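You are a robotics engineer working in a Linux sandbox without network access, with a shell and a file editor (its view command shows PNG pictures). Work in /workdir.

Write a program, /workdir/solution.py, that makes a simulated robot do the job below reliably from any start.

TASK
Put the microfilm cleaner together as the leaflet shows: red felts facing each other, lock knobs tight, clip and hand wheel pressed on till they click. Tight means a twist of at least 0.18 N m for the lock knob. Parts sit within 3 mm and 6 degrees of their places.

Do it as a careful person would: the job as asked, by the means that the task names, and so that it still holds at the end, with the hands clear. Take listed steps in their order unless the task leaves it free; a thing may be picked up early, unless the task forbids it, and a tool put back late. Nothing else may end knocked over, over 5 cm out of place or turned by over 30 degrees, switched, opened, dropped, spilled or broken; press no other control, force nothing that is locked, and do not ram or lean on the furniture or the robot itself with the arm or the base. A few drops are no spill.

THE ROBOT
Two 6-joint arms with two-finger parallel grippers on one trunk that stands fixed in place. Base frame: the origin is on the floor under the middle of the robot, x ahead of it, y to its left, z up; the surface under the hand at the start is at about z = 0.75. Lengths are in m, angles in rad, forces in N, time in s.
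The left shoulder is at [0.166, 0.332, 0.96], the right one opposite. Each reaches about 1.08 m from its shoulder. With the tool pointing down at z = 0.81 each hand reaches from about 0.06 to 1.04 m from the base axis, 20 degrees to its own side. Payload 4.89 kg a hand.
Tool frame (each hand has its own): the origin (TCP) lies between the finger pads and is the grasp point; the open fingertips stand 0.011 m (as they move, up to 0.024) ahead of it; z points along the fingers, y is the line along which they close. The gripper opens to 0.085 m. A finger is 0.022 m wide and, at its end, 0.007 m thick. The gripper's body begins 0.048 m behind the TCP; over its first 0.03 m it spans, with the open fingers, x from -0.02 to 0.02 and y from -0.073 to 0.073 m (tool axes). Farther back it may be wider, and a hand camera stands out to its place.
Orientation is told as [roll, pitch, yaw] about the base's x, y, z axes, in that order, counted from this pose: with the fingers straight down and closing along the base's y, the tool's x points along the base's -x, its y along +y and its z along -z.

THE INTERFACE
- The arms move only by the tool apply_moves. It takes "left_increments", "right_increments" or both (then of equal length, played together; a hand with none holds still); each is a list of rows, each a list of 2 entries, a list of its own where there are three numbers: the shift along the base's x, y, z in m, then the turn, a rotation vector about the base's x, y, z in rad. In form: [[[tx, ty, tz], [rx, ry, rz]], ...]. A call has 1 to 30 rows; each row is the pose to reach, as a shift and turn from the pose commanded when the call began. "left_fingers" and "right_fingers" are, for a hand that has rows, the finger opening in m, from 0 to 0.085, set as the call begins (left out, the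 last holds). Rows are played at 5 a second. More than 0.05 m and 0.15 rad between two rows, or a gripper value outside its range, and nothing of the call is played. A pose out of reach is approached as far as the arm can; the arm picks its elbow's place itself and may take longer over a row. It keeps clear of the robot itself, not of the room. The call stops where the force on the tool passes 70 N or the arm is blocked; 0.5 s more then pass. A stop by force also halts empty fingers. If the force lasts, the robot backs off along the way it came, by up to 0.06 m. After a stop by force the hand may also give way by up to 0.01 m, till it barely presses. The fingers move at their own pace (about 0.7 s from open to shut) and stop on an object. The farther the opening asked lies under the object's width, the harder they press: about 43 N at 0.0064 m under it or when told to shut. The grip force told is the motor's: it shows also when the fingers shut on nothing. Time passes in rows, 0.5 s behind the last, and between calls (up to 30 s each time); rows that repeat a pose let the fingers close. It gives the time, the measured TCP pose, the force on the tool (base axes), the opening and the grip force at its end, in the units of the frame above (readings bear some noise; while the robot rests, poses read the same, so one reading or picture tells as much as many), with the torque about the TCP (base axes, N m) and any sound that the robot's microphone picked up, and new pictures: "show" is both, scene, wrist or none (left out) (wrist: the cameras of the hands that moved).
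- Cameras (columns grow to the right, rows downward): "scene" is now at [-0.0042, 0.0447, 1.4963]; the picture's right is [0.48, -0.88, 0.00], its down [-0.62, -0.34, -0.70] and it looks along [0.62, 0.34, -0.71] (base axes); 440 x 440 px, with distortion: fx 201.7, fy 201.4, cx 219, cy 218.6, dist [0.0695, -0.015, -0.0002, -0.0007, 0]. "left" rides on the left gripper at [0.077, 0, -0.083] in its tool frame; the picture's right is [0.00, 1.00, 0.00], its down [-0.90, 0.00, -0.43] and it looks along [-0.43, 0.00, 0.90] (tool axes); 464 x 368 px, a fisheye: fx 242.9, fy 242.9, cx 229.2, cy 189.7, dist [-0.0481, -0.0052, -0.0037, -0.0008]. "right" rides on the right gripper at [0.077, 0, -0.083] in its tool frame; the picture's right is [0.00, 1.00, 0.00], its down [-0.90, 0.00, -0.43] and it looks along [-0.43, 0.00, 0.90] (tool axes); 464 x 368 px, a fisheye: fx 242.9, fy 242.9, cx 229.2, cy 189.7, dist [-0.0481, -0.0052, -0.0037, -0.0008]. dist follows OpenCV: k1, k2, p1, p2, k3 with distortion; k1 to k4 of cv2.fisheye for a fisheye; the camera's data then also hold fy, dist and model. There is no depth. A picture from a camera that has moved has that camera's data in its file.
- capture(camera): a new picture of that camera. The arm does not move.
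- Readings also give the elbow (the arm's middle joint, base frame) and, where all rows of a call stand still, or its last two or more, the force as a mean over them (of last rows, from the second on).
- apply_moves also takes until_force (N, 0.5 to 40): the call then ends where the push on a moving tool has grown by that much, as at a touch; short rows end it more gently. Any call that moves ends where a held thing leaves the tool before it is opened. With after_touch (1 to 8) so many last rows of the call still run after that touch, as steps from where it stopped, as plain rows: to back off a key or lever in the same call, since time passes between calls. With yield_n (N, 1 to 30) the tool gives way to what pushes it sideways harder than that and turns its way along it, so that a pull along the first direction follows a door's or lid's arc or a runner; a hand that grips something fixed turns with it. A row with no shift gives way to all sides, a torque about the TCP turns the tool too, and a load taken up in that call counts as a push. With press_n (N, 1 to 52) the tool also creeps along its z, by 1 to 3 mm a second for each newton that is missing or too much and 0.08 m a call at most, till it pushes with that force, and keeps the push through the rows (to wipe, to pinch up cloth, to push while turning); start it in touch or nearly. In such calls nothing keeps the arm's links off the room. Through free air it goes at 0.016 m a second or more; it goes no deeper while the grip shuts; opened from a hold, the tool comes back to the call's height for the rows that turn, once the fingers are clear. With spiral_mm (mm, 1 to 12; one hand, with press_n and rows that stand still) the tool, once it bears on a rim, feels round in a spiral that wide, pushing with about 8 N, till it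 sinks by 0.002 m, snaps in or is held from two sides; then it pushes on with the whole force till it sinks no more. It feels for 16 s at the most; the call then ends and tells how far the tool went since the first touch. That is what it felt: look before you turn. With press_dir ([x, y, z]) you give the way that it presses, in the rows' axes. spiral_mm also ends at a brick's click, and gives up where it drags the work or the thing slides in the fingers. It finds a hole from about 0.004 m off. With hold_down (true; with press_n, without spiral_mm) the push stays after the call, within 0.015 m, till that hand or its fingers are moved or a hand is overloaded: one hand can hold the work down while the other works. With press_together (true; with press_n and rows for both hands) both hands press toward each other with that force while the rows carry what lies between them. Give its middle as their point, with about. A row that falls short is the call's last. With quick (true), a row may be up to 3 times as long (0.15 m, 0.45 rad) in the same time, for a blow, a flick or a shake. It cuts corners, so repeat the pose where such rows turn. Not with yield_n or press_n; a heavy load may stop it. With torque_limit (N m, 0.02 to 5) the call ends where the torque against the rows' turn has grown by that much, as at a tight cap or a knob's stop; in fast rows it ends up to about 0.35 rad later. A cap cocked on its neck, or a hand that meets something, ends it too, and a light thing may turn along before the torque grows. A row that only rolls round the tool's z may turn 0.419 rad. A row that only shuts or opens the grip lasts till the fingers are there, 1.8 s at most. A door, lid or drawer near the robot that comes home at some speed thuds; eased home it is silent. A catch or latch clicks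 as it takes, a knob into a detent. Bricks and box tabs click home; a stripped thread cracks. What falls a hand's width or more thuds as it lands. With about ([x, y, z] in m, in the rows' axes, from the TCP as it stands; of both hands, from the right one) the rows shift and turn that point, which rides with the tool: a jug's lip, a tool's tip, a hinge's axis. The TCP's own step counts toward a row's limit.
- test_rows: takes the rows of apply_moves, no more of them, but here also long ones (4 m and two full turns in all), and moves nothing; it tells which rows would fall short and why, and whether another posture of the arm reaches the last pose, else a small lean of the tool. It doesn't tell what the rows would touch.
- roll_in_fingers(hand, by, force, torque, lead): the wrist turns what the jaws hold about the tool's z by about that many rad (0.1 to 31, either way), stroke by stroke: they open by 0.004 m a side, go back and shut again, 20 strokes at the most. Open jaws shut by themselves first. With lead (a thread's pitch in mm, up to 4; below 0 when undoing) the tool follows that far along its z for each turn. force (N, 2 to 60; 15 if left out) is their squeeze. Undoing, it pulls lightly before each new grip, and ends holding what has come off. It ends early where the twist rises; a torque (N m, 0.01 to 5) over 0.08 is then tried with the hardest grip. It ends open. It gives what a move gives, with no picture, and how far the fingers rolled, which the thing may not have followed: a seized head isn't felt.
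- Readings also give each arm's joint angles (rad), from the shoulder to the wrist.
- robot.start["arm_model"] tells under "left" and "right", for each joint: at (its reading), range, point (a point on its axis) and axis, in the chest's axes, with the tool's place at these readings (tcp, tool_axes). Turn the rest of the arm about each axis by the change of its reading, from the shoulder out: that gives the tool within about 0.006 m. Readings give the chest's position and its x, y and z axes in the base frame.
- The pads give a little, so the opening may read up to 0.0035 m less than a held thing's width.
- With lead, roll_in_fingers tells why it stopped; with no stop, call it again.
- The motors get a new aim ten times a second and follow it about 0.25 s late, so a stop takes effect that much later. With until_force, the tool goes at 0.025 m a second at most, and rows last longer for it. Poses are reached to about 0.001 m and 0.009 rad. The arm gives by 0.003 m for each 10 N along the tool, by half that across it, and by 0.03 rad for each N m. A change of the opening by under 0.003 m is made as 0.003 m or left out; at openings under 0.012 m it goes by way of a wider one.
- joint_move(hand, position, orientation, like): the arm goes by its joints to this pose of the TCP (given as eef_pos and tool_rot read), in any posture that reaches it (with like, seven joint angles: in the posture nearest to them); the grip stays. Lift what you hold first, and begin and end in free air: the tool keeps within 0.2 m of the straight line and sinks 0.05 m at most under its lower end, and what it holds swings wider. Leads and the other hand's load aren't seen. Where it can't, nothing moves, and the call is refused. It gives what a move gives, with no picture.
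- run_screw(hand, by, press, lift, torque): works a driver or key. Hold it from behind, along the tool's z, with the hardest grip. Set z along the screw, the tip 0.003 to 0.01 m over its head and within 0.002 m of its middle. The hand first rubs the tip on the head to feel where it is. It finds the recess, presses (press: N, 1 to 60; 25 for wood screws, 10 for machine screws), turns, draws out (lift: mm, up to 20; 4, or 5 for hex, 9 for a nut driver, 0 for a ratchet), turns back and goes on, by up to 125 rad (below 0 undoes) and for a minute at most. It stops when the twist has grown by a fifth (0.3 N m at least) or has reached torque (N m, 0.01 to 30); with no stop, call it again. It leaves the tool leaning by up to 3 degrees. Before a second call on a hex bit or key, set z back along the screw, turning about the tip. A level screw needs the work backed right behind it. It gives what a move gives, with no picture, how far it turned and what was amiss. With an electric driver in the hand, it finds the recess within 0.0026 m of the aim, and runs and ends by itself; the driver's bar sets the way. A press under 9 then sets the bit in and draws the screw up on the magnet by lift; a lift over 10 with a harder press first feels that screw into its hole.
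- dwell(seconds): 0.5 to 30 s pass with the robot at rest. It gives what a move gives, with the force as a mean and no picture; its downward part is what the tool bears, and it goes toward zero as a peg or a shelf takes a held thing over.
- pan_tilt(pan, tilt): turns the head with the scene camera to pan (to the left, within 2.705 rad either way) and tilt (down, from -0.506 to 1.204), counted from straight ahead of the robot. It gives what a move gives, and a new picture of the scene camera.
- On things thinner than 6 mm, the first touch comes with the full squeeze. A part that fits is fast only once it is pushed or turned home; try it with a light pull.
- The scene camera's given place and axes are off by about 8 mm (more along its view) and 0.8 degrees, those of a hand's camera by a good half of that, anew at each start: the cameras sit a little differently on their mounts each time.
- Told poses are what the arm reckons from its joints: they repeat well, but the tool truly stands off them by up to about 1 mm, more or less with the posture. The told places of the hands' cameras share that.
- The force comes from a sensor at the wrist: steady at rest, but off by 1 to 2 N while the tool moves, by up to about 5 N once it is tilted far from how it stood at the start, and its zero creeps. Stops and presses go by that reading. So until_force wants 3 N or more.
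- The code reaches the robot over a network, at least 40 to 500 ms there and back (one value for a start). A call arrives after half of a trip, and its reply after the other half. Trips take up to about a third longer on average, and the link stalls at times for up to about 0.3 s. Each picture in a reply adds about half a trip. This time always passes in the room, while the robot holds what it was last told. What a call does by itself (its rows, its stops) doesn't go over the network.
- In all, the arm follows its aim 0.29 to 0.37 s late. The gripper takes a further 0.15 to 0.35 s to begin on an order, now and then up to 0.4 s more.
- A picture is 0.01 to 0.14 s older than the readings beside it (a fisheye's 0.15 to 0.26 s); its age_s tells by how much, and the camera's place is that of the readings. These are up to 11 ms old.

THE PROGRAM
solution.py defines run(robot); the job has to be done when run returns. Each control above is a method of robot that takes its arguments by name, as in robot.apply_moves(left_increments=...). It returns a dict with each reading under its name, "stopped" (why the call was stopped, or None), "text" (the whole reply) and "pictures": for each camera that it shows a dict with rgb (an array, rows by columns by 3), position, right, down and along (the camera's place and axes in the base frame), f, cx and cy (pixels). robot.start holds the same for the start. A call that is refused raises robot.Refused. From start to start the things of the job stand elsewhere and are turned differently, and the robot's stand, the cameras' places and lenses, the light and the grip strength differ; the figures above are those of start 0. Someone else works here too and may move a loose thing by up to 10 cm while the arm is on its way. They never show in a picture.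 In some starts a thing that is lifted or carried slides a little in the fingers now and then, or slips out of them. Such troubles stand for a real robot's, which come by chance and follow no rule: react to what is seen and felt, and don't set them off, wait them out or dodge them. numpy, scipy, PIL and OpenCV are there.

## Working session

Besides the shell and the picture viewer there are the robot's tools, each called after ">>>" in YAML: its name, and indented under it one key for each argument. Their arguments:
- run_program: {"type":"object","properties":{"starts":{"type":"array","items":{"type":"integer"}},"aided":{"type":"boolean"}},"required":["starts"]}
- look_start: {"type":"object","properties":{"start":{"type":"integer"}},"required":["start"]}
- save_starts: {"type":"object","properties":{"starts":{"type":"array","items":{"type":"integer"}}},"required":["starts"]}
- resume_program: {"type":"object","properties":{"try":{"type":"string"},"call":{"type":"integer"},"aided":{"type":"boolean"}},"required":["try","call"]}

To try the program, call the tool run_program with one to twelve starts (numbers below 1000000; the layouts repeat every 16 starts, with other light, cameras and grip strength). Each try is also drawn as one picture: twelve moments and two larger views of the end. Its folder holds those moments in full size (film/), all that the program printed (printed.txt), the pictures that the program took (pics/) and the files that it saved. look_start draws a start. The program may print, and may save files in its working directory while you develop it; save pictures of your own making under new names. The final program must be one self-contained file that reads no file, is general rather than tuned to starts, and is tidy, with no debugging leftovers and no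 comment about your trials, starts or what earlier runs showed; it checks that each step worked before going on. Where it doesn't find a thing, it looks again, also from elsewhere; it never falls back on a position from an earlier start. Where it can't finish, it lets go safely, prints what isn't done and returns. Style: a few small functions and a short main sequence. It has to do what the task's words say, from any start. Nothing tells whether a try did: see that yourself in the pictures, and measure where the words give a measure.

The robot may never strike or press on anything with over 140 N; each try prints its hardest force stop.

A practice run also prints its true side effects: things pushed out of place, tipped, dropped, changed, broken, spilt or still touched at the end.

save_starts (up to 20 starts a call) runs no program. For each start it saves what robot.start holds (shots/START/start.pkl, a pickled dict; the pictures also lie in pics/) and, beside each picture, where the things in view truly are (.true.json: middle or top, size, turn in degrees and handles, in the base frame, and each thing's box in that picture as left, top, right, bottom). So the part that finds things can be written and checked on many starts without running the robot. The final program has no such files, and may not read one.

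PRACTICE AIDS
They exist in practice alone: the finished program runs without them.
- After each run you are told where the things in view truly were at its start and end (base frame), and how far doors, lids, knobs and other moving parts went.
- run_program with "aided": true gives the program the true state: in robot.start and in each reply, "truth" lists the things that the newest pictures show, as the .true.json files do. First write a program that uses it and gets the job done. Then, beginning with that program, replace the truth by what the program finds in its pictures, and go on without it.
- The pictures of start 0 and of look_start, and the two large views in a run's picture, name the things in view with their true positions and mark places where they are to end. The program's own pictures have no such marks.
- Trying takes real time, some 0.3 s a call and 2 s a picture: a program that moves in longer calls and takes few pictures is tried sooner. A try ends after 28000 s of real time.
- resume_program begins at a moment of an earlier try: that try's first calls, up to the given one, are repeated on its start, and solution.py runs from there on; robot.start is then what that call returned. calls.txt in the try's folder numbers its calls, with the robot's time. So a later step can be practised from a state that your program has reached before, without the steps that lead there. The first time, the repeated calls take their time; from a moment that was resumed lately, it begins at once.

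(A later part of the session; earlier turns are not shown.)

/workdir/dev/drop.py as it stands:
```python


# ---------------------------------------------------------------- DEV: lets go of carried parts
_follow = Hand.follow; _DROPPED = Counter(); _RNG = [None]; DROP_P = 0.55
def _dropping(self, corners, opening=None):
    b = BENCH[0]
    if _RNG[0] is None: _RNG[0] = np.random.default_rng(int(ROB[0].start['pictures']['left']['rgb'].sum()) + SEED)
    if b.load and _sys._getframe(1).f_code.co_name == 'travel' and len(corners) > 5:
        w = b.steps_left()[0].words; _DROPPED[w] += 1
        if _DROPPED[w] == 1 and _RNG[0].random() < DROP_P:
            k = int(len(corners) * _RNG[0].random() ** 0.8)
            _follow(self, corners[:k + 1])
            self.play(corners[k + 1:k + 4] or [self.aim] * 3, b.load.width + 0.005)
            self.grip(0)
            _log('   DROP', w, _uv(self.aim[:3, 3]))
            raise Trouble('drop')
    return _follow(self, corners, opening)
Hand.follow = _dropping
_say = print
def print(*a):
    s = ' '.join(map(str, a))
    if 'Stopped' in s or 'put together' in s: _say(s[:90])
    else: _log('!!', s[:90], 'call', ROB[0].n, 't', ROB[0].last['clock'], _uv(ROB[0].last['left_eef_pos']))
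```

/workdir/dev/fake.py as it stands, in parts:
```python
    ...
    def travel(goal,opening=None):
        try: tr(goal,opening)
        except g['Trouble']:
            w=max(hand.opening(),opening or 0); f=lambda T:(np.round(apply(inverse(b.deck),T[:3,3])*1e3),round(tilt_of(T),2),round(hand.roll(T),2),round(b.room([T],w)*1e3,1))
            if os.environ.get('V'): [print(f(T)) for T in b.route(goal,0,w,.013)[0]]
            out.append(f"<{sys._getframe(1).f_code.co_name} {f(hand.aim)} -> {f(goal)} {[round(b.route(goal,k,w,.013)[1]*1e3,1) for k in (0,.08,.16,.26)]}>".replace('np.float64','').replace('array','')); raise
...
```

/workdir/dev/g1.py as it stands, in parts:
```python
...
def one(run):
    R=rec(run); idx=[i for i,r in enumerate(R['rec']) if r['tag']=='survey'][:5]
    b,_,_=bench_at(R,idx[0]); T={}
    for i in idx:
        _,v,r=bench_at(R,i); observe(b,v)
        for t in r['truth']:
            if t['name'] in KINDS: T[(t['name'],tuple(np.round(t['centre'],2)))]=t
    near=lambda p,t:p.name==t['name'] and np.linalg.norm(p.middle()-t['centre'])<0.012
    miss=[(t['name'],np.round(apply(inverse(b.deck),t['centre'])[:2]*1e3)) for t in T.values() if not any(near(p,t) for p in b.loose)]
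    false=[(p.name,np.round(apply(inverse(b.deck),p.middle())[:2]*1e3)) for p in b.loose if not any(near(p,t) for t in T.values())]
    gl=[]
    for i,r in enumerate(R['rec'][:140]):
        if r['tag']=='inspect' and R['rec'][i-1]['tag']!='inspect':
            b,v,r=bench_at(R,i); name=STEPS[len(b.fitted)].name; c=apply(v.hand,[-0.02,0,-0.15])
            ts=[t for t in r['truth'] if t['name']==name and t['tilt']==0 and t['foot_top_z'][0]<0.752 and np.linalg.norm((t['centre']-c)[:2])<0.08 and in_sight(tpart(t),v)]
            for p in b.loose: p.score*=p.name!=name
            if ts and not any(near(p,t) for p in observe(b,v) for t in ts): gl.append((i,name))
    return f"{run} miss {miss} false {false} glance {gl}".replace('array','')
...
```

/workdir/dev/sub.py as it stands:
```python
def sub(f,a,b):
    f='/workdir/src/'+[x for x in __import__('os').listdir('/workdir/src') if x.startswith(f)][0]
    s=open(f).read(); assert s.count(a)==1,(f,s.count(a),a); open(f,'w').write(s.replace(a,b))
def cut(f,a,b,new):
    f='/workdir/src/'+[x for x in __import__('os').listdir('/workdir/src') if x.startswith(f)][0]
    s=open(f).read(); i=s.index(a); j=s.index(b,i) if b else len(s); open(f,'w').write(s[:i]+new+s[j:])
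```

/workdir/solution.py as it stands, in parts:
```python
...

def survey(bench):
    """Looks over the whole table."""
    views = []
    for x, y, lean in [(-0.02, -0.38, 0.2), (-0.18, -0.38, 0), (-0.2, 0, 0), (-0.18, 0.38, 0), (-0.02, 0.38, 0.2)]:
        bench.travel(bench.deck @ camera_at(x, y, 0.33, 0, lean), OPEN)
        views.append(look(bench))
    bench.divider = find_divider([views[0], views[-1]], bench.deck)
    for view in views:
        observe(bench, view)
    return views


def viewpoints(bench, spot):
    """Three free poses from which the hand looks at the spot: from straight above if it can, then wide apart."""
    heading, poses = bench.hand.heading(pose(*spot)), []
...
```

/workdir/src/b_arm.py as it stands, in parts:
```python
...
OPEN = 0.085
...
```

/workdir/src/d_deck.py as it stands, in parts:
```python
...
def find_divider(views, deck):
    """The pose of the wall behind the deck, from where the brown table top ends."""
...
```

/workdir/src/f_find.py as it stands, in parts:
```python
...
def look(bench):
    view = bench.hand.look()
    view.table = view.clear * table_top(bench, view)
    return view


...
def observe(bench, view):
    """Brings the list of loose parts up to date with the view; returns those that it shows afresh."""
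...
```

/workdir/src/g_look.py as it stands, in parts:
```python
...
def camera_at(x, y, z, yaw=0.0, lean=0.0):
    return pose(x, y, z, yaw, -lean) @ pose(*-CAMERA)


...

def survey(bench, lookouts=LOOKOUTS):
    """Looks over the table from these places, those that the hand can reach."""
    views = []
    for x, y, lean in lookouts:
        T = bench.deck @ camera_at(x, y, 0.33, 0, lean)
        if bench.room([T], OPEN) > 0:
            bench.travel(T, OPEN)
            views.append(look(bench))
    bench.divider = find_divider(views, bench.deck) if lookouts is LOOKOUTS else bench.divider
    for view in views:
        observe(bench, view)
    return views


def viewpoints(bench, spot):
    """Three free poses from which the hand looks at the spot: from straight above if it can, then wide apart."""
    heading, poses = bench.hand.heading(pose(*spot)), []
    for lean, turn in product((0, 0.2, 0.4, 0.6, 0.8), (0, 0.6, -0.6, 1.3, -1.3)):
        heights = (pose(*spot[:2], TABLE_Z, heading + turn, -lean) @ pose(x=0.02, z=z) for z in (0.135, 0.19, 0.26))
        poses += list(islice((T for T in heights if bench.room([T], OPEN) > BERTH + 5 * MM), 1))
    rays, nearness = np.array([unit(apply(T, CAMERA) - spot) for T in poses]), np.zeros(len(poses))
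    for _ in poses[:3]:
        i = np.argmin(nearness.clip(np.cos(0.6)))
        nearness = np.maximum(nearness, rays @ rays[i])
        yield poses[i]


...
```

```bash
cd /workdir/dev && python3 - <<'E'
from sub import *
cut('g',"def survey(","def viewpoints(",'''def survey(bench):
    """Looks over the whole table."""
    views = []
    for x, y, lean in [(-0.02, -0.38, 0.2), (-0.18, -0.38, 0), (-0.24, -0.22, -0.4), (-0.2, 0, 0),
                       (-0.24, 0.22, -0.4), (-0.18, 0.38, 0), (-0.02, 0.38, 0.2)]:
        bench.travel(bench.deck @ camera_at(x, y, 0.33, 0, lean), OPEN)
        views.append(look(bench))
    bench.divider = find_divider([views[0], views[-1]], bench.deck)
    for view in views:
        observe(bench, view)
    return views


''')
E
cd .. && python3 - <<'E'
import cv2,numpy as np
a=[cv2.imread(f'runs/022_start134/film/{f}') for f in ('00_0s.png','11_958s.png')]
print(a[0].shape); cv2.imwrite('/tmp/a.png',np.hstack(a))
E
time python3 dev/fake.py lay 0 16; time python3 dev/fake.py tumble 0 16
```

```text
(400, 640, 3)
0 F:plat0.3 F:knob0.3 F:whee0.1 | hi 106 t 382 cpu 9
1  | hi 106 t 312 cpu 6
2 F:roll0.3 | hi 98 t 331 cpu 6
3 F:knob0.5 F:bloc0.5 | hi 98 t 350 cpu 9
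4 F:knob0.3 F:roll0.3 | hi 106 t 356 cpu 9
5 F:bloc0.2 | hi 106 t 341 cpu 8
6 F:knob0.1 | hi 106 t 334 cpu 7
7 F:core0.2 F:knob0.3 | hi 106 t 364 cpu 9
8 F:core0.2 F:bloc0.0 F:roll0.6 F:whee0.3 | hi 98 t 400 cpu 13
9 F:bloc0.0 | hi 106 t 328 cpu 8
10  | hi 106 t 312 cpu 6
11  | hi 106 t 317 cpu 6
12 F:roll0.2 | hi 106 t 337 cpu 6
13 F:whee0.1 | hi 106 t 330 cpu 5
14 F:roll0.1 F:bloc0.2 | hi 106 t 347 cpu 10
15  | hi 98 t 313 cpu 6
0 F:plat0.3 F:roll1.0 F:core1.6 F:core0.8 F:knob1.8 F:knob0.5 F:knob0.5 F:bloc1.0 F:bloc0.8 F:roll0.8 F:roll1.0 F:whee2.1 F:whee0.8 | hi 106 t 897 cpu 37
1 F:roll1.6 F:roll0.8 F:core0.8 F:knob0.5 F:knob1.6 F:knob0.8 F:bloc0.8 F:bloc1.8 F:bloc1.6 F:bloc1.0 F:roll1.0 F:roll1.0 F:whee2.1 F:whee1.0 | hi 106 t 941 cpu 37
2 F:roll0.8 F:core0.8 F:knob0.5 F:knob1.8 F:knob1.0 F:bloc1.0 F:bloc0.8 F:roll0.8 F:roll1.6 F:roll1.0 F:whee2.1 F:whee0.8 | hi 98 t 867 cpu 34
3 F:roll1.0 F:core0.8 [feed lock knob: the part cannot be reached [286. 261.]] F:knob1.6 F:knob0.8 [far felt: the part cannot be reached [ 276. -287.]] F:bloc1.6 F:bloc1.0 F:roll1.6 F:roll0.8 F:roll0.5 F:whee2.1 F:whee0.8 | hi 126 t 773 cpu 35
4 F:roll1.0 F:core0.8 F:knob1.8 F:knob0.8 F:knob1.6 F:knob0.8 F:bloc0.8 F:bloc0.8 F:roll1.0 F:roll1.3 F:roll1.0 F:whee2.1 F:whee0.8 | hi 98 t 899 cpu 36
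5 F:roll0.8 F:core1.0 F:knob0.5 F:knob1.0 F:bloc1.0 F:bloc1.0 F:roll0.8 F:roll1.0 F:whee2.1 F:whee0.8 | hi 106 t 797 cpu 26
6 F:roll0.8 F:core0.8 F:knob0.8 F:knob1.8 F:knob1.6 F:knob1.0 F:bloc1.0 F:bloc0.8 F:roll0.8 F:roll1.0 F:whee2.1 F:whee0.8 | hi 98 t 846 cpu 31
7 F:roll0.8 F:core0.8 F:knob0.5 F:knob1.6 F:knob0.8 F:bloc0.8 F:bloc1.6 F:bloc1.0 F:roll0.8 F:roll1.6 F:roll1.0 F:whee2.4 F:whee0.8 | hi 98 t 899 cpu 35
8 F:roll0.8 F:core0.8 F:knob0.8 F:knob0.8 F:bloc1.6 F:bloc0.8 F:bloc1.0 F:roll0.8 [guide roller: the part cannot be reached [292. 266.]] F:whee2.6 F:whee2.1 F:whee0.8 | hi 98 t 789 cpu 35
9 F:roll0.8 F:core0.8 F:knob1.6 F:knob0.8 F:knob0.8 F:bloc1.6 F:bloc1.0 F:bloc1.6 F:bloc1.0 F:roll0.8 F:roll1.0 F:whee2.1 F:whee0.8 | hi 106 t 887 cpu 32
10 F:roll0.8 F:core0.8 F:knob1.6 F:knob1.0 F:knob0.5 F:bloc1.0 F:bloc1.0 F:roll0.8 F:roll1.0 F:whee2.1 F:whee1.0 | hi 98 t 832 cpu 29
11 F:roll0.8 F:core0.8 F:knob1.8 F:knob0.8 F:knob0.5 F:bloc1.0 F:bloc1.6 F:bloc0.8 F:roll1.0 F:roll1.6 F:roll1.0 F:whee2.1 F:whee0.8 | hi 98 t 888 cpu 35
12 F:roll1.6 F:roll0.8 F:core0.8 F:knob0.8 F:knob1.0 F:bloc1.0 F:bloc0.8 F:roll0.8 [guide roller: the part cannot be reached [278. 300.]] F:whee2.4 F:whee0.8 | hi 106 t 770 cpu 30
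13 F:roll0.8 F:core1.0 F:knob1.0 F:knob0.5 F:bloc0.8 F:bloc0.8 F:roll0.8 F:roll1.0 F:whee2.1 F:whee0.8 | hi 98 t 792 cpu 28
14 F:roll1.0 F:core0.8 F:knob0.8 F:knob0.5 F:bloc1.0 F:bloc1.0 F:roll1.6 F:roll0.8 F:roll1.0 F:whee2.1 F:whee0.8 | hi 106 t 831 cpu 32
15 F:roll1.0 F:core0.8 F:knob0.5 F:knob0.5 F:bloc1.6 F:bloc1.0 F:bloc0.8 F:roll0.8 F:roll1.0 F:whee2.6 F:whee1.0 | hi 106 t 825 cpu 28
real	1m2.924s
user	2m1.471s
sys	0m0.410s

real	4m25.800s
user	8m36.707s
sys	0m0.592s
```

View /tmp/a.png

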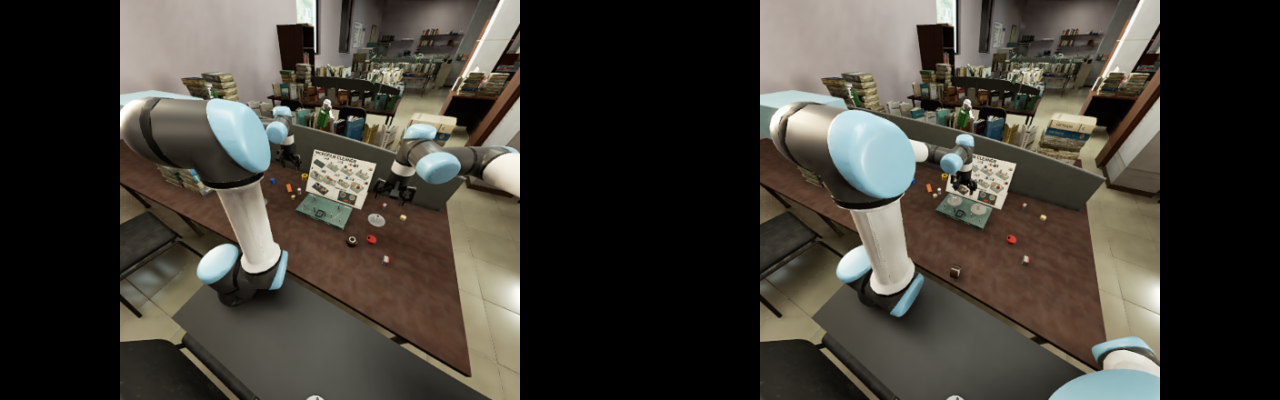

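```bash
cd /workdir && sed -i "s/idx=\[i for i,r in enumerate(R\['rec'\]) if r\['tag'\]=='survey'\]\[:5\]/idx=[i for i,r in enumerate(R['rec']) if r['tag']=='survey']; idx=[i for k,i in enumerate(idx) if i==idx[0]+k]/" dev/g1.py && time python3 dev/g1.py 021 | grep -v "miss \[\] false \[\] glance \[\]"; (cat src/*.py dev/rec.py dev/drop.py; echo "SEED = 2") > solution.py; python3 -c "import ast;ast.parse(open('/workdir/solution.py').read())"
```

```text
021_start111 miss [] false [('felt pad block', ([ 268., -659.]))] glance []
021_start119 miss [('lock knob', ([-151.,  251.]))] false [] glance []
021_start120 miss [('lock knob', ([ 197., -276.]))] false [] glance []
real	2m0.689s
user	3m38.607s
sys	0m2.128s
```

>>> run_program:
  starts: [136,137,138,139,140,141,142,143,144,145,146,147]
  aided: true

```text
start 136: the program ran to its end; ended at 1303 s after 562 calls; force stops 0; side effects: none; picture: runs/023_start136/film.png
truly, at the start (base frame, m): film platter middle [0.691, 0.583, 0.769], turned -85.0 degrees; film platter middle [0.748, 0.034, 0.769], turned -80.0 degrees; film roll middle [0.509, 0.032, 0.767], turned -1.0 degrees; empty core middle [0.899, 0.793, 0.767], turned -111.0 degrees; guide roller middle [0.922, 0.607, 0.77], turned -100.0 degrees; dust roller middle [0.555, 0.761, 0.769], turned 6.0 degrees; felt pad block middle [0.509, 0.229, 0.77], turned -79.0 degrees; felt pad block middle [0.658, 0.091, 0.77], turned 127.0 degrees; lock knob middle [0.686, 0.791, 0.759], turned 94.0 degrees; lock knob middle [0.857, 0.074, 0.759], turned 152.0 degrees; pad clip middle [0.766, 0.73, 0.756], turned -175.0 degrees; hand wheel middle [0.852, -0.099, 0.77], turned 127.0 degrees; cleaner deck middle [0.66, 0.35, 0.79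], turned -90.0 degrees
truly, at the end (base frame, m): film platter middle [0.693, 0.435, 0.802], turned -90.0 degrees; film platter middle [0.693, 0.265, 0.802], turned -90.0 degrees; film roll middle [0.693, 0.435, 0.803], turned -64.0 degrees; empty core middle [0.693, 0.265, 0.803], turned -176.0 degrees; guide roller middle [0.607, 0.28, 0.803], turned -83.0 degrees; dust roller middle [0.606, 0.46, 0.802], turned -6.0 degrees; felt pad block middle [0.616, 0.355, 0.8], turned 90.0 degrees; felt pad block middle [0.595, 0.355, 0.8], turned -90.0 degrees; lock knob middle [0.693, 0.435, 0.831], turned 171.0 degrees; lock knob middle [0.693, 0.265, 0.831], turned 130.0 degrees; pad clip middle [0.606, 0.355, 0.827], turned -90.0 degrees; hand wheel middle [0.606, 0.224, 0.803], turned -89.0 degrees; cleaner deck middle [0.66, 0.35, 0.79], turned -90.0 degrees; leaflet middle [0.879, 0.35, 0.883], turned -90.0 degrees
truly, parts that move: lamp three post turns from -25 (shut) to 25 (open) degrees: 0 at the start, 0 to 0 on the way, 0 at the end; lamp three shade turns from -50 (shut) to 50 (open) degrees: 0 at the start, 0 to 0 on the way, 0 at the end

start 137: the program ran to its end; ended at 1499 s after 652 calls; force stops 0; side effects: none; picture: runs/023_start137/film.png
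truly, at the start (base frame, m): film platter middle [0.502, 0.652, 0.769], turned -119.0 degrees; film platter middle [0.784, -0.058, 0.769], turned -155.0 degrees; film roll middle [0.487, 0.151, 0.767], turned -82.0 degrees; empty core middle [0.451, 0.85, 0.767], turned 83.0 degrees; guide roller middle [0.695, 0.649, 0.77], turned -53.0 degrees; dust roller middle [0.647, 0.794, 0.769], turned 161.0 degrees; felt pad block middle [0.625, 0.072, 0.77], turned 152.0 degrees; felt pad block middle [0.73, 0.055, 0.77], turned 82.0 degrees; lock knob middle [0.526, 0.778, 0.759], turned -15.0 degrees; lock knob middle [0.677, 0.17, 0.759], turned 95.0 degrees; pad clip middle [0.749, 0.857, 0.756], turned -87.0 degrees; hand wheel middle [0.492, 0.069, 0.77], turned -98.0 degrees; cleaner deck middle [0.61, 0.4, 0.79], turned -90.0 degrees
truly, at the end (base frame, m): film platter middle [0.643, 0.485, 0.802], turned -90.0 degrees; film platter middle [0.643, 0.315, 0.802], turned -90.0 degrees; film roll middle [0.643, 0.486, 0.803], turned -30.0 degrees; empty core middle [0.643, 0.315, 0.803], turned 35.0 degrees; guide roller middle [0.556, 0.33, 0.803], turned -17.0 degrees; dust roller middle [0.556, 0.51, 0.802], turned 124.0 degrees; felt pad block middle [0.546, 0.405, 0.8], turned -90.0 degrees; felt pad block middle [0.567, 0.405, 0.8], turned 90.0 degrees; lock knob middle [0.643, 0.315, 0.831], turned 65.0 degrees; lock knob middle [0.643, 0.485, 0.831], turned -133.0 degrees; pad clip middle [0.556, 0.405, 0.827], turned 90.0 degrees; hand wheel middle [0.556, 0.274, 0.803], turned -91.0 degrees; cleaner deck middle [0.61, 0.4, 0.79], turned -90.0 degrees; leaflet middle [0.822, 0.379, 0.883], turned -92.0 degrees
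truly, parts that move: lamp three post turns from -25 (shut) to 25 (open) degrees: 0 at the start, 0 to 0 on the way, 0 at the end

start 138: the program ran to its end; ended at 1293 s after 581 calls; force stops 0; side effects: none; picture: runs/023_start138/film.png
truly, at the start (base frame, m): film platter middle [0.699, 0.678, 0.769], turned -90.0 degrees; film platter middle [0.665, 0.075, 0.769], turned -102.0 degrees; film roll middle [0.544, -0.069, 0.767], turned 133.0 degrees; empty core middle [0.544, 0.795, 0.767], turned 69.0 degrees; guide roller middle [0.661, 0.801, 0.77], turned 178.0 degrees; dust roller middle [0.428, 0.656, 0.769], turned 175.0 degrees; felt pad block middle [0.621, -0.016, 0.77], turned 104.0 degrees; felt pad block middle [0.76, 0.105, 0.77], turned -148.0 degrees; lock knob middle [0.792, 0.745, 0.759], turned 52.0 degrees; lock knob middle [0.83, 0.064, 0.759], turned -73.0 degrees; pad clip middle [0.575, 0.921, 0.756], turned 13.0 degrees; hand wheel middle [0.42, 0.261, 0.77], turned 45.0 degrees; cleaner deck middle [0.61, 0.4, 0.79], turned -90.0 degrees
truly, at the end (base frame, m): film platter middle [0.642, 0.485, 0.802], turned -90.0 degrees; film platter middle [0.643, 0.315, 0.802], turned -90.0 degrees; film roll middle [0.642, 0.485, 0.803], turned -144.0 degrees; empty core middle [0.643, 0.315, 0.803], turned 32.0 degrees; guide roller middle [0.556, 0.33, 0.803], turned 100.0 degrees; dust roller middle [0.556, 0.51, 0.802], turned 90.0 degrees; felt pad block middle [0.546, 0.404, 0.8], turned -90.0 degrees; felt pad block middle [0.567, 0.405, 0.8], turned 90.0 degrees; lock knob middle [0.643, 0.485, 0.831], turned 132.0 degrees; lock knob middle [0.643, 0.315, 0.831], turned 43.0 degrees; pad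 clip middle [0.556, 0.405, 0.827], turned 90.0 degrees; hand wheel middle [0.556, 0.274, 0.803], turned -88.0 degrees; cleaner deck middle [0.61, 0.4, 0.79], turned -90.0 degrees; leaflet middle [0.829, 0.4, 0.883], turned -90.0 degrees
truly, parts that move: lamp three post turns from -25 (shut) to 25 (open) degrees: 0 at the start, 0 to 0 on the way, 0 at the end; lamp three shade turns from -50 (shut) to 50 (open) degrees: 0 at the start, 0 to 0 on the way, 0 at the end

start 139: the program ran to its end; ended at 799 s after 365 calls; force stops 0; side effects: none; picture: runs/023_start139/film.png
truly, at the start (base frame, m): film platter middle [0.695, 0.672, 0.769], turned -110.0 degrees; film platter middle [0.629, 0.084, 0.769], turned -74.0 degrees; film roll middle [0.486, 0.044, 0.767], turned -14.0 degrees; empty core middle [0.462, 0.68, 0.767], turned -106.0 degrees; guide roller middle [0.564, 0.629, 0.77], turned 10.0 degrees; dust roller middle [0.602, 0.875, 0.769], turned -102.0 degrees; felt pad block middle [0.497, 0.198, 0.77], turned -130.0 degrees; felt pad block middle [0.826, 0.048, 0.77], turned -43.0 degrees; lock knob middle [0.871, 0.718, 0.759], turned -157.0 degrees; lock knob middle [0.747, -0.017, 0.759], turned -65.0 degrees; pad clip middle [0.678, 0.846, 0.756], turned 94.0 degrees; hand wheel middle [0.753, 0.059, 0.77], turned 109.0 degrees; cleaner deck middle [0.61, 0.4, 0.79], turned -90.0 degrees
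truly, at the end (base frame, m): film platter middle [0.643, 0.485, 0.802], turned -89.0 degrees; film platter middle [0.643, 0.315, 0.802], turned -91.0 degrees; film roll middle [0.643, 0.486, 0.803], turned -5.0 degrees; empty core middle [0.643, 0.315, 0.803], turned -166.0 degrees; guide roller middle [0.564, 0.629, 0.77], turned 10.0 degrees; felt pad block middle [0.497, 0.198, 0.77], turned -130.0 degrees; felt pad block middle [0.826, 0.048, 0.77], turned -43.0 degrees; lock knob middle [0.385, 0.663, 0.765], turned -34.0 degrees; lock knob middle [0.747, -0.017, 0.759], turned -65.0 degrees; pad clip middle [0.678, 0.846, 0.756], turned 94.0 degrees; hand wheel middle [0.753, 0.059, 0.77], turned 109.0 degrees; cleaner deck middle [0.61, 0.4, 0.79], turned -90.0 degrees; leaflet middle [0.829, 0.4, 0.883], turned -90.0 degrees
truly, parts that move: lamp three post turns from -25 (shut) to 25 (open) degrees: 0 at the start, 0 to 0 on the way, 0 at the end; lamp three shade turns from -50 (shut) to 50 (open) degrees: 0 at the start, 0 to 0 on the way, 0 at the end
Stopped: the feed lock knob could not be fitted. Not done: feed lock knob, take-up lock kn

start 140: the program ran to its end; ended at 998 s after 502 calls; force stops 0; side effects: none; picture: runs/023_start140/film.png
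truly, at the start (base frame, m): film platter middle [0.688, 0.688, 0.769], turned -3.0 degrees; film platter middle [0.495, 0.129, 0.769], turned 108.0 degrees; film roll middle [0.757, 0.016, 0.767], turned 131.0 degrees; empty core middle [0.533, 0.743, 0.767], turned 12.0 degrees; guide roller middle [0.888, 0.706, 0.77], turned -28.0 degrees; dust roller middle [0.449, 0.577, 0.769], turned -150.0 degrees; felt pad block middle [0.637, -0.017, 0.77], turned -66.0 degrees; felt pad block middle [0.632, 0.095, 0.77], turned 12.0 degrees; lock knob middle [0.57, 0.857, 0.759], turned -20.0 degrees; lock knob middle [0.704, -0.077, 0.759], turned -158.0 degrees; pad clip middle [0.765, 0.887, 0.756], turned 130.0 degrees; hand wheel middle [0.789, 0.107, 0.77], turned 94.0 degrees; cleaner deck middle [0.61, 0.4, 0.79], turned -90.0 degrees; leaflet middle [0.829, 0.4, 0.883], turned -90.0 degrees
truly, at the end (base frame, m): film platter middle [0.642, 0.485, 0.802], turned 0.0 degrees; film platter middle [0.643, 0.315, 0.802], turned 90.0 degrees; film roll middle [0.642, 0.485, 0.803], turned 169.0 degrees; empty core middle [0.643, 0.315, 0.803], turned -32.0 degrees; guide roller middle [0.556, 0.33, 0.803], turned 30.0 degrees; dust roller middle [0.555, 0.51, 0.802], turned -146.0 degrees; felt pad block middle [0.545, 0.405, 0.8], turned -90.0 degrees; felt pad block middle [0.566, 0.405, 0.8], turned 90.0 degrees; lock knob middle [0.643, 0.485, 0.831], turned 96.0 degrees; lock knob middle [0.643, 0.315, 0.831], turned -27.0 degrees; pad clip middle [0.556, 0.405, 0.827], turned 90.0 degrees; hand wheel middle [0.556, 0.274, 0.803], turned -91.0 degrees; cleaner deck middle [0.61, 0.4, 0.79], turned -90.0 degrees; leaflet middle [0.829, 0.4, 0.883],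 turned -90.0 degrees
truly, parts that move: lamp three post turns from -25 (shut) to 25 (open) degrees: 0 at the start, 0 to 0 on the way, 0 at the end; lamp three shade turns from -50 (shut) to 50 (open) degrees: 0 at the start, 0 to 0 on the way, 0 at the end

start 141: the program ran to its end; ended at 1263 s after 573 calls; force stops 0; side effects: none; picture: runs/023_start141/film.png
truly, at the start (base frame, m): film platter middle [0.724, 0.625, 0.769], turned -102.0 degrees; film platter middle [0.724, 0.09, 0.769], turned -78.0 degrees; film roll middle [0.489, 0.044, 0.767], turned -26.0 degrees; empty core middle [0.838, 0.629, 0.767], turned -73.0 degrees; guide roller middle [0.621, 0.737, 0.77], turned 39.0 degrees; dust roller middle [0.742, 0.727, 0.769], turned -42.0 degrees; felt pad block middle [0.856, 0.046, 0.77], turned -73.0 degrees; felt pad block middle [0.51, 0.134, 0.77], turned -163.0 degrees; lock knob middle [0.781, 0.809, 0.759], turned 8.0 degrees; lock knob middle [0.564, -0.028, 0.759], turned -23.0 degrees; pad clip middle [0.528, 0.655, 0.756], turned 157.0 degrees; hand wheel middle [0.821, -0.084, 0.77], turned 70.0 degrees; cleaner deck middle [0.66, 0.35, 0.79], turned -90.0 degrees
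truly, at the end (base frame, m): film platter middle [0.693, 0.436, 0.802], turned -90.0 degrees; film platter middle [0.693, 0.265, 0.802], turned -90.0 degrees; film roll middle [0.693, 0.436, 0.803], turned -75.0 degrees; empty core middle [0.692, 0.266, 0.803], turned -123.0 degrees; guide roller middle [0.621, 0.737, 0.77], turned 39.0 degrees; dust roller middle [0.742, 0.727, 0.769], turned -42.0 degrees; felt pad block middle [0.595, 0.356, 0.8], turned -90.0 degrees; felt pad block middle [0.616, 0.355, 0.8], turned 90.0 degrees; lock knob middle [0.693, 0.435, 0.831], turned -143.0 degrees; lock knob middle [0.693, 0.265, 0.831], turned 98.0 degrees; pad clip middle [0.544, 0.466, 0.756], turned -82.0 degrees; hand wheel middle [0.821, -0.084, 0.77], turned 70.0 degrees; cleaner deck middle [0.66, 0.35, 0.79], turned -90.0 degrees; leaflet middle [0.879, 0.35, 0.883], turned -90.0 degrees
truly, parts that move: lamp three post turns from -25 (shut) to 25 (open) degrees: 0 at the start, 0 to 0 on the way, 0 at the end; lamp three shade turns from -50 (shut) to 50 (open) degrees: 0 at the start, 0 to 0 on the way, 0 at the end
Stopped: the pad clip could not be fitted. Not done: pad clip, dust roller, guide roller,

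start 142: the program ran to its end; ended at 1360 s after 660 calls; force stops 0; side effects: none; picture: runs/023_start142/film.png
truly, at the start (base frame, m): film platter middle [0.854, 0.747, 0.769], turned -163.0 degrees; film platter middle [0.783, 0.056, 0.769], turned -78.0 degrees; film roll middle [0.78, -0.148, 0.767], turned 39.0 degrees; empty core middle [0.525, 0.76, 0.767], turned -21.0 degrees; guide roller middle [0.501, 0.669, 0.77], turned -121.0 degrees; dust roller middle [0.764, 0.637, 0.769], turned 136.0 degrees; felt pad block middle [0.621, 0.144, 0.77], turned -116.0 degrees; felt pad block middle [0.825, -0.037, 0.77], turned -77.0 degrees; lock knob middle [0.616, 0.611, 0.759], turned -74.0 degrees; lock knob middle [0.567, 0.069, 0.759], turned 125.0 degrees; pad clip middle [0.624, 0.841, 0.756], turned -94.0 degrees; hand wheel middle [0.685, -0.105, 0.77], turned -117.0 degrees; cleaner deck middle [0.66, 0.35, 0.79], turned -90.0 degrees
truly, at the end (base frame, m): film platter middle [0.693, 0.435, 0.802], turned -180.0 degrees; film platter middle [0.693, 0.265, 0.802], turned -90.0 degrees; film roll middle [0.693, 0.435, 0.803], turned 127.0 degrees; empty core middle [0.693, 0.265, 0.803], turned -71.0 degrees; guide roller middle [0.605, 0.28, 0.803], turned 126.0 degrees; dust roller middle [0.605, 0.46, 0.802], turned 114.0 degrees; felt pad block middle [0.616, 0.355, 0.8], turned 90.0 degrees; felt pad block middle [0.596, 0.355, 0.8], turned -90.0 degrees; lock knob middle [0.693, 0.435, 0.831], turned -11.0 degrees; lock knob middle [0.693, 0.265, 0.831], turned -33.0 degrees; pad clip middle [0.606, 0.355, 0.827], turned -90.0 degrees; hand wheel middle [0.606, 0.224, 0.803], turned -91.0 degrees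; cleaner deck middle [0.66, 0.35, 0.79], turned -90.0 degrees; leaflet middle [0.879, 0.35, 0.883], turned -90.0 degrees
truly, parts that move: lamp three post turns from -25 (shut) to 25 (open) degrees: 0 at the start, 0 to 0 on the way, 0 at the end; lamp three shade turns from -50 (shut) to 50 (open) degrees: 0 at the start, 0 to 0 on the way, 0 at the end

start 143: the program ran to its end; ended at 1405 s after 589 calls; force stops 0; side effects: none; picture: runs/023_start143/film.png
truly, at the start (base frame, m): film platter middle [0.717, 0.697, 0.769], turned -108.0 degrees; film platter middle [0.824, 0.028, 0.769], turned -25.0 degrees; film roll middle [0.635, -0.093, 0.767], turned -139.0 degrees; empty core middle [0.552, 0.749, 0.767], turned -111.0 degrees; guide roller middle [0.698, 0.802, 0.77], turned -115.0 degrees; dust roller middle [0.451, 0.687, 0.769], turned 179.0 degrees; felt pad block middle [0.659, 0.078, 0.77], turned 54.0 degrees; felt pad block middle [0.589, 0.04, 0.77], turned 130.0 degrees; lock knob middle [0.434, 0.511, 0.759], turned -125.0 degrees; lock knob middle [0.474, 0.159, 0.759], turned -133.0 degrees; pad clip middle [0.8, 0.902, 0.756], turned -172.0 degrees; hand wheel middle [0.395, 0.253, 0.77], turned 19.0 degrees; cleaner deck middle [0.61, 0.4, 0.79], turned -90.0 degrees
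truly, at the end (base frame, m): film platter middle [0.643, 0.485, 0.802], turned -179.0 degrees; film platter middle [0.643, 0.315, 0.802], turned 0.0 degrees; film roll middle [0.643, 0.485, 0.803], turned 4.0 degrees; empty core middle [0.643, 0.315, 0.803], turned -168.0 degrees; guide roller middle [0.556, 0.33, 0.803], turned -98.0 degrees; dust roller middle [0.556, 0.51, 0.802], turned 93.0 degrees; felt pad block middle [0.566, 0.405, 0.8], turned 90.0 degrees; felt pad block middle [0.546, 0.405, 0.8], turned 90.0 degrees; lock knob middle [0.643, 0.485, 0.831], turned 33.0 degrees; lock knob middle [0.643, 0.315, 0.831], turned -9.0 degrees; pad clip middle [0.556, 0.405, 0.827], turned -90.0 degrees; hand wheel middle [0.556, 0.274, 0.803], turned -90.0 degrees; cleaner deck middle [0.61, 0.4, 0.79], turned -90.0 degrees; leaflet middle [0.819, 0.394, 0.883], turned -89.0 degrees
truly, parts that move: lamp three post turns from -25 (shut) to 25 (open) degrees: 0 at the start, 0 to 0 on the way, 0 at the end

start 144: the program ran to its end; ended at 1910 s after 806 calls; force stops 0; side effects: none; picture: runs/023_start144/film.png
truly, at the start (base frame, m): film platter middle [0.908, 0.858, 0.769], turned 105.0 degrees; film platter middle [0.75, 0.143, 0.769], turned -54.0 degrees; film roll middle [0.491, 0.044, 0.767], turned 169.0 degrees; empty core middle [0.66, 0.8, 0.767], turned -84.0 degrees; guide roller middle [0.633, 0.858, 0.77], turned -70.0 degrees; dust roller middle [0.574, 0.742, 0.769], turned -138.0 degrees; felt pad block middle [0.661, 0.04, 0.77], turned 31.0 degrees; felt pad block middle [0.573, 0.225, 0.77], turned 165.0 degrees; lock knob middle [0.919, 0.723, 0.759], turned -88.0 degrees; lock knob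 middle [0.432, 0.191, 0.759], turned -23.0 degrees; pad clip middle [0.749, 0.744, 0.756], turned -78.0 degrees; hand wheel middle [0.926, 0.13, 0.77], turned -61.0 degrees; cleaner deck middle [0.66, 0.45, 0.79], turned -90.0 degrees
truly, at the end (base frame, m): film platter middle [0.693, 0.535, 0.802], turned 91.0 degrees; film platter middle [0.693, 0.365, 0.802], turned 0.0 degrees; film roll middle [0.692, 0.536, 0.803], turned 101.0 degrees; empty core middle [0.692, 0.365, 0.803], turned -120.0 degrees; guide roller middle [0.606, 0.38, 0.803], turned 110.0 degrees; dust roller middle [0.606, 0.56, 0.802], turned -47.0 degrees; felt pad block middle [0.616, 0.455, 0.8], turned 90.0 degrees; felt pad block middle [0.595, 0.455, 0.8], turned 90.0 degrees; lock knob middle [0.693, 0.535, 0.831], turned 47.0 degrees; lock knob middle [0.693, 0.365, 0.831], turned 88.0 degrees; pad clip middle [0.606, 0.455, 0.827], turned -90.0 degrees; hand wheel middle [0.606, 0.324, 0.803], turned -90.0 degrees; cleaner deck middle [0.66, 0.45, 0.79], turned -90.0 degrees; leaflet middle [0.879, 0.45, 0.883], turned -90.0 degrees
truly, parts that move: lamp three post turns from -25 (shut) to 25 (open) degrees: 0 at the start, 0 to 0 on the way, 0 at the end; lamp three shade turns from -50 (shut) to 50 (open) degrees: 0 at the start, 0 to 0 on the way, 0 at the end

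start 145: the program ran to its end; ended at 2271 s after 949 calls; force stops 0; side effects: none; picture: runs/023_start145/film.png
truly, at the start (base frame, m): film platter middle [0.413, 0.614, 0.769], turned 2.0 degrees; film platter middle [0.612, -0.071, 0.769], turned -86.0 degrees; film roll middle [0.766, -0.063, 0.767], turned -51.0 degrees; empty core middle [0.644, 0.568, 0.767], turned 101.0 degrees; guide roller middle [0.853, 0.641, 0.77], turned -143.0 degrees; dust roller middle [0.763, 0.755, 0.769], turned 7.0 degrees; felt pad block middle [0.435, 0.097, 0.77], turned -23.0 degrees; felt pad block middle [0.718, 0.028, 0.77], turned -7.0 degrees; lock knob middle [0.63, 0.693, 0.759], turned -117.0 degrees; lock knob middle [0.578, -0.181, 0.759], turned -143.0 degrees; pad clip middle [0.751, 0.606, 0.756], turned 41.0 degrees; hand wheel middle [0.637, 0.084, 0.77], turned -160.0 degrees; cleaner deck middle [0.61, 0.3, 0.79], turned -90.0 degrees; leaflet middle [0.816, 0.294, 0.883], turned -89.0 degrees
truly, at the end (base frame, m): film platter middle [0.643, 0.386, 0.802], turned 0.0 degrees; film platter middle [0.643, 0.216, 0.802], turned -90.0 degrees; film roll middle [0.642, 0.386, 0.803], turned -28.0 degrees; empty core middle [0.643, 0.216, 0.803], turned -149.0 degrees; guide roller middle [0.853, 0.641, 0.77], turned -143.0 degrees; dust roller middle [0.763, 0.755, 0.769], turned 7.0 degrees; felt pad block middle [0.566, 0.306, 0.8], turned 91.0 degrees; lock knob middle [0.643, 0.386, 0.831], turned -48.0 degrees; lock knob middle [0.643, 0.216, 0.831], turned 82.0 degrees; pad clip middle [0.751, 0.606, 0.756], turned 41.0 degrees; hand wheel middle [0.637, 0.084, 0.77], turned -160.0 degrees; cleaner deck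 middle [0.61, 0.3, 0.79], turned -90.0 degrees; leaflet middle [0.816, 0.294, 0.883], turned -89.0 degrees
truly, parts that move: lamp three post turns from -25 (shut) to 25 (open) degrees: 0 at the start, 0 to 0 on the way, 0 at the end
Stopped: the near felt could not be fitted. Not done: near felt, pad clip, dust roller, gu

start 146: the program ran to its end; ended at 1402 s after 681 calls; force stops 0; side effects: none; picture: runs/023_start146/film.png
truly, at the start (base frame, m): film platter middle [0.635, 0.695, 0.769], turned -97.0 degrees; film platter middle [0.788, -0.007, 0.769], turned 1.0 degrees; film roll middle [0.666, -0.014, 0.767], turned 18.0 degrees; empty core middle [0.478, 0.822, 0.767], turned -37.0 degrees; guide roller middle [0.66, 0.828, 0.77], turned -112.0 degrees; dust roller middle [0.892, 0.732, 0.769], turned 58.0 degrees; felt pad block middle [0.509, -0.004, 0.77], turned -22.0 degrees; felt pad block middle [0.656, 0.168, 0.77], turned 173.0 degrees; lock knob middle [0.464, 0.604, 0.759], turned 72.0 degrees; lock knob middle [0.588, 0.179, 0.759], turned 143.0 degrees; pad clip middle [0.52, 0.716, 0.756], turned -46.0 degrees; hand wheel middle [0.659, 0.076, 0.77], turned -157.0 degrees; cleaner deck middle [0.61, 0.4, 0.79], turned -90.0 degrees; leaflet middle [0.829, 0.4, 0.883], turned -90.0 degrees
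truly, at the end (base frame, m): film platter middle [0.642, 0.486, 0.802], turned -90.0 degrees; film platter middle [0.643, 0.316, 0.802], turned 1.0 degrees; film roll middle [0.642, 0.486, 0.803], turned 137.0 degrees; empty core middle [0.644, 0.316, 0.803], turned -100.0 degrees; guide roller middle [0.556, 0.331, 0.803], turned -82.0 degrees; dust roller middle [0.555, 0.51, 0.802], turned -79.0 degrees; felt pad block middle [0.546, 0.406, 0.8], turned -90.0 degrees; felt pad block middle [0.567, 0.405, 0.8], turned 90.0 degrees; lock knob middle [0.642, 0.486, 0.831], turned -166.0 degrees; lock knob middle [0.643, 0.316, 0.831], turned -143.0 degrees; pad clip middle [0.556, 0.405, 0.827], turned -90.0 degrees; hand wheel middle [0.556, 0.274, 0.803], turned -94.0 degrees; cleaner deck middle [0.61, 0.401, 0.79], turned -90.0 degrees; leaflet middle [0.829, 0.4, 0.883], turned -90.0 degrees
truly, parts that move: lamp three post turns from -25 (shut) to 25 (open) degrees: 0 at the start, 0 to 0 on the way, 0 at the end; lamp three shade turns from -50 (shut) to 50 (open) degrees: 0 at the start, 0 to 0 on the way, 0 at the end

start 147: the program ran to its end; ended at 1455 s after 644 calls; force stops 0; side effects: none; picture: runs/023_start147/film.png
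truly, at the start (base frame, m): film platter middle [0.677, 0.724, 0.769], turned -120.0 degrees; film platter middle [0.683, 0.098, 0.769], turned -63.0 degrees; film roll middle [0.447, 0.3, 0.767], turned 128.0 degrees; empty core middle [0.433, 0.54, 0.767], turned -177.0 degrees; guide roller middle [0.47, 0.786, 0.77], turned -153.0 degrees; dust roller middle [0.663, 0.86, 0.769], turned -171.0 degrees; felt pad block middle [0.886, 0.131, 0.77], turned 104.0 degrees; felt pad block middle [0.685, -0.048, 0.77], turned -4.0 degrees; lock knob middle [0.875, 0.665, 0.759], turned -164.0 degrees; lock knob middle [0.825, -0.011, 0.759], turned -142.0 degrees; pad clip middle [0.76, 0.906, 0.756], turned -139.0 degrees; hand wheel middle [0.571, 0.021, 0.77], turned -10.0 degrees
truly, at the end (base frame, m): film platter middle [0.643, 0.485, 0.802], turned 180.0 degrees; film platter middle [0.643, 0.315, 0.802], turned -90.0 degrees; film roll middle [0.643, 0.485, 0.803], turned 141.0 degrees; empty core middle [0.643, 0.315, 0.803], turned 142.0 degrees; guide roller middle [0.556, 0.33, 0.803], turned -91.0 degrees; dust roller middle [0.556, 0.509, 0.802], turned -106.0 degrees; felt pad block middle [0.566, 0.405, 0.8], turned 90.0 degrees; felt pad block middle [0.545, 0.405, 0.8], turned -90.0 degrees; lock knob middle [0.643, 0.315, 0.831], turned 8.0 degrees; lock knob middle [0.643, 0.485, 0.831], turned 49.0 degrees; pad clip middle [0.556, 0.405, 0.827], turned -90.0 degrees; hand wheel middle [0.556, 0.274, 0.803], turned -91.0 degrees; cleaner deck middle [0.61, 0.4, 0.79], turned -90.0 degrees; leaflet middle [0.829, 0.4, 0.883], turned -90.0 degrees
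truly, parts that move: lamp three post turns from -25 (shut) to 25 (open) degrees: 0 at the start, 0 to 0 on the way, 0 at the end; lamp three shade turns from -50 (shut) to 50 (open) degrees: 0 at the start, 0 to 0 on the way, 0 at the end
```

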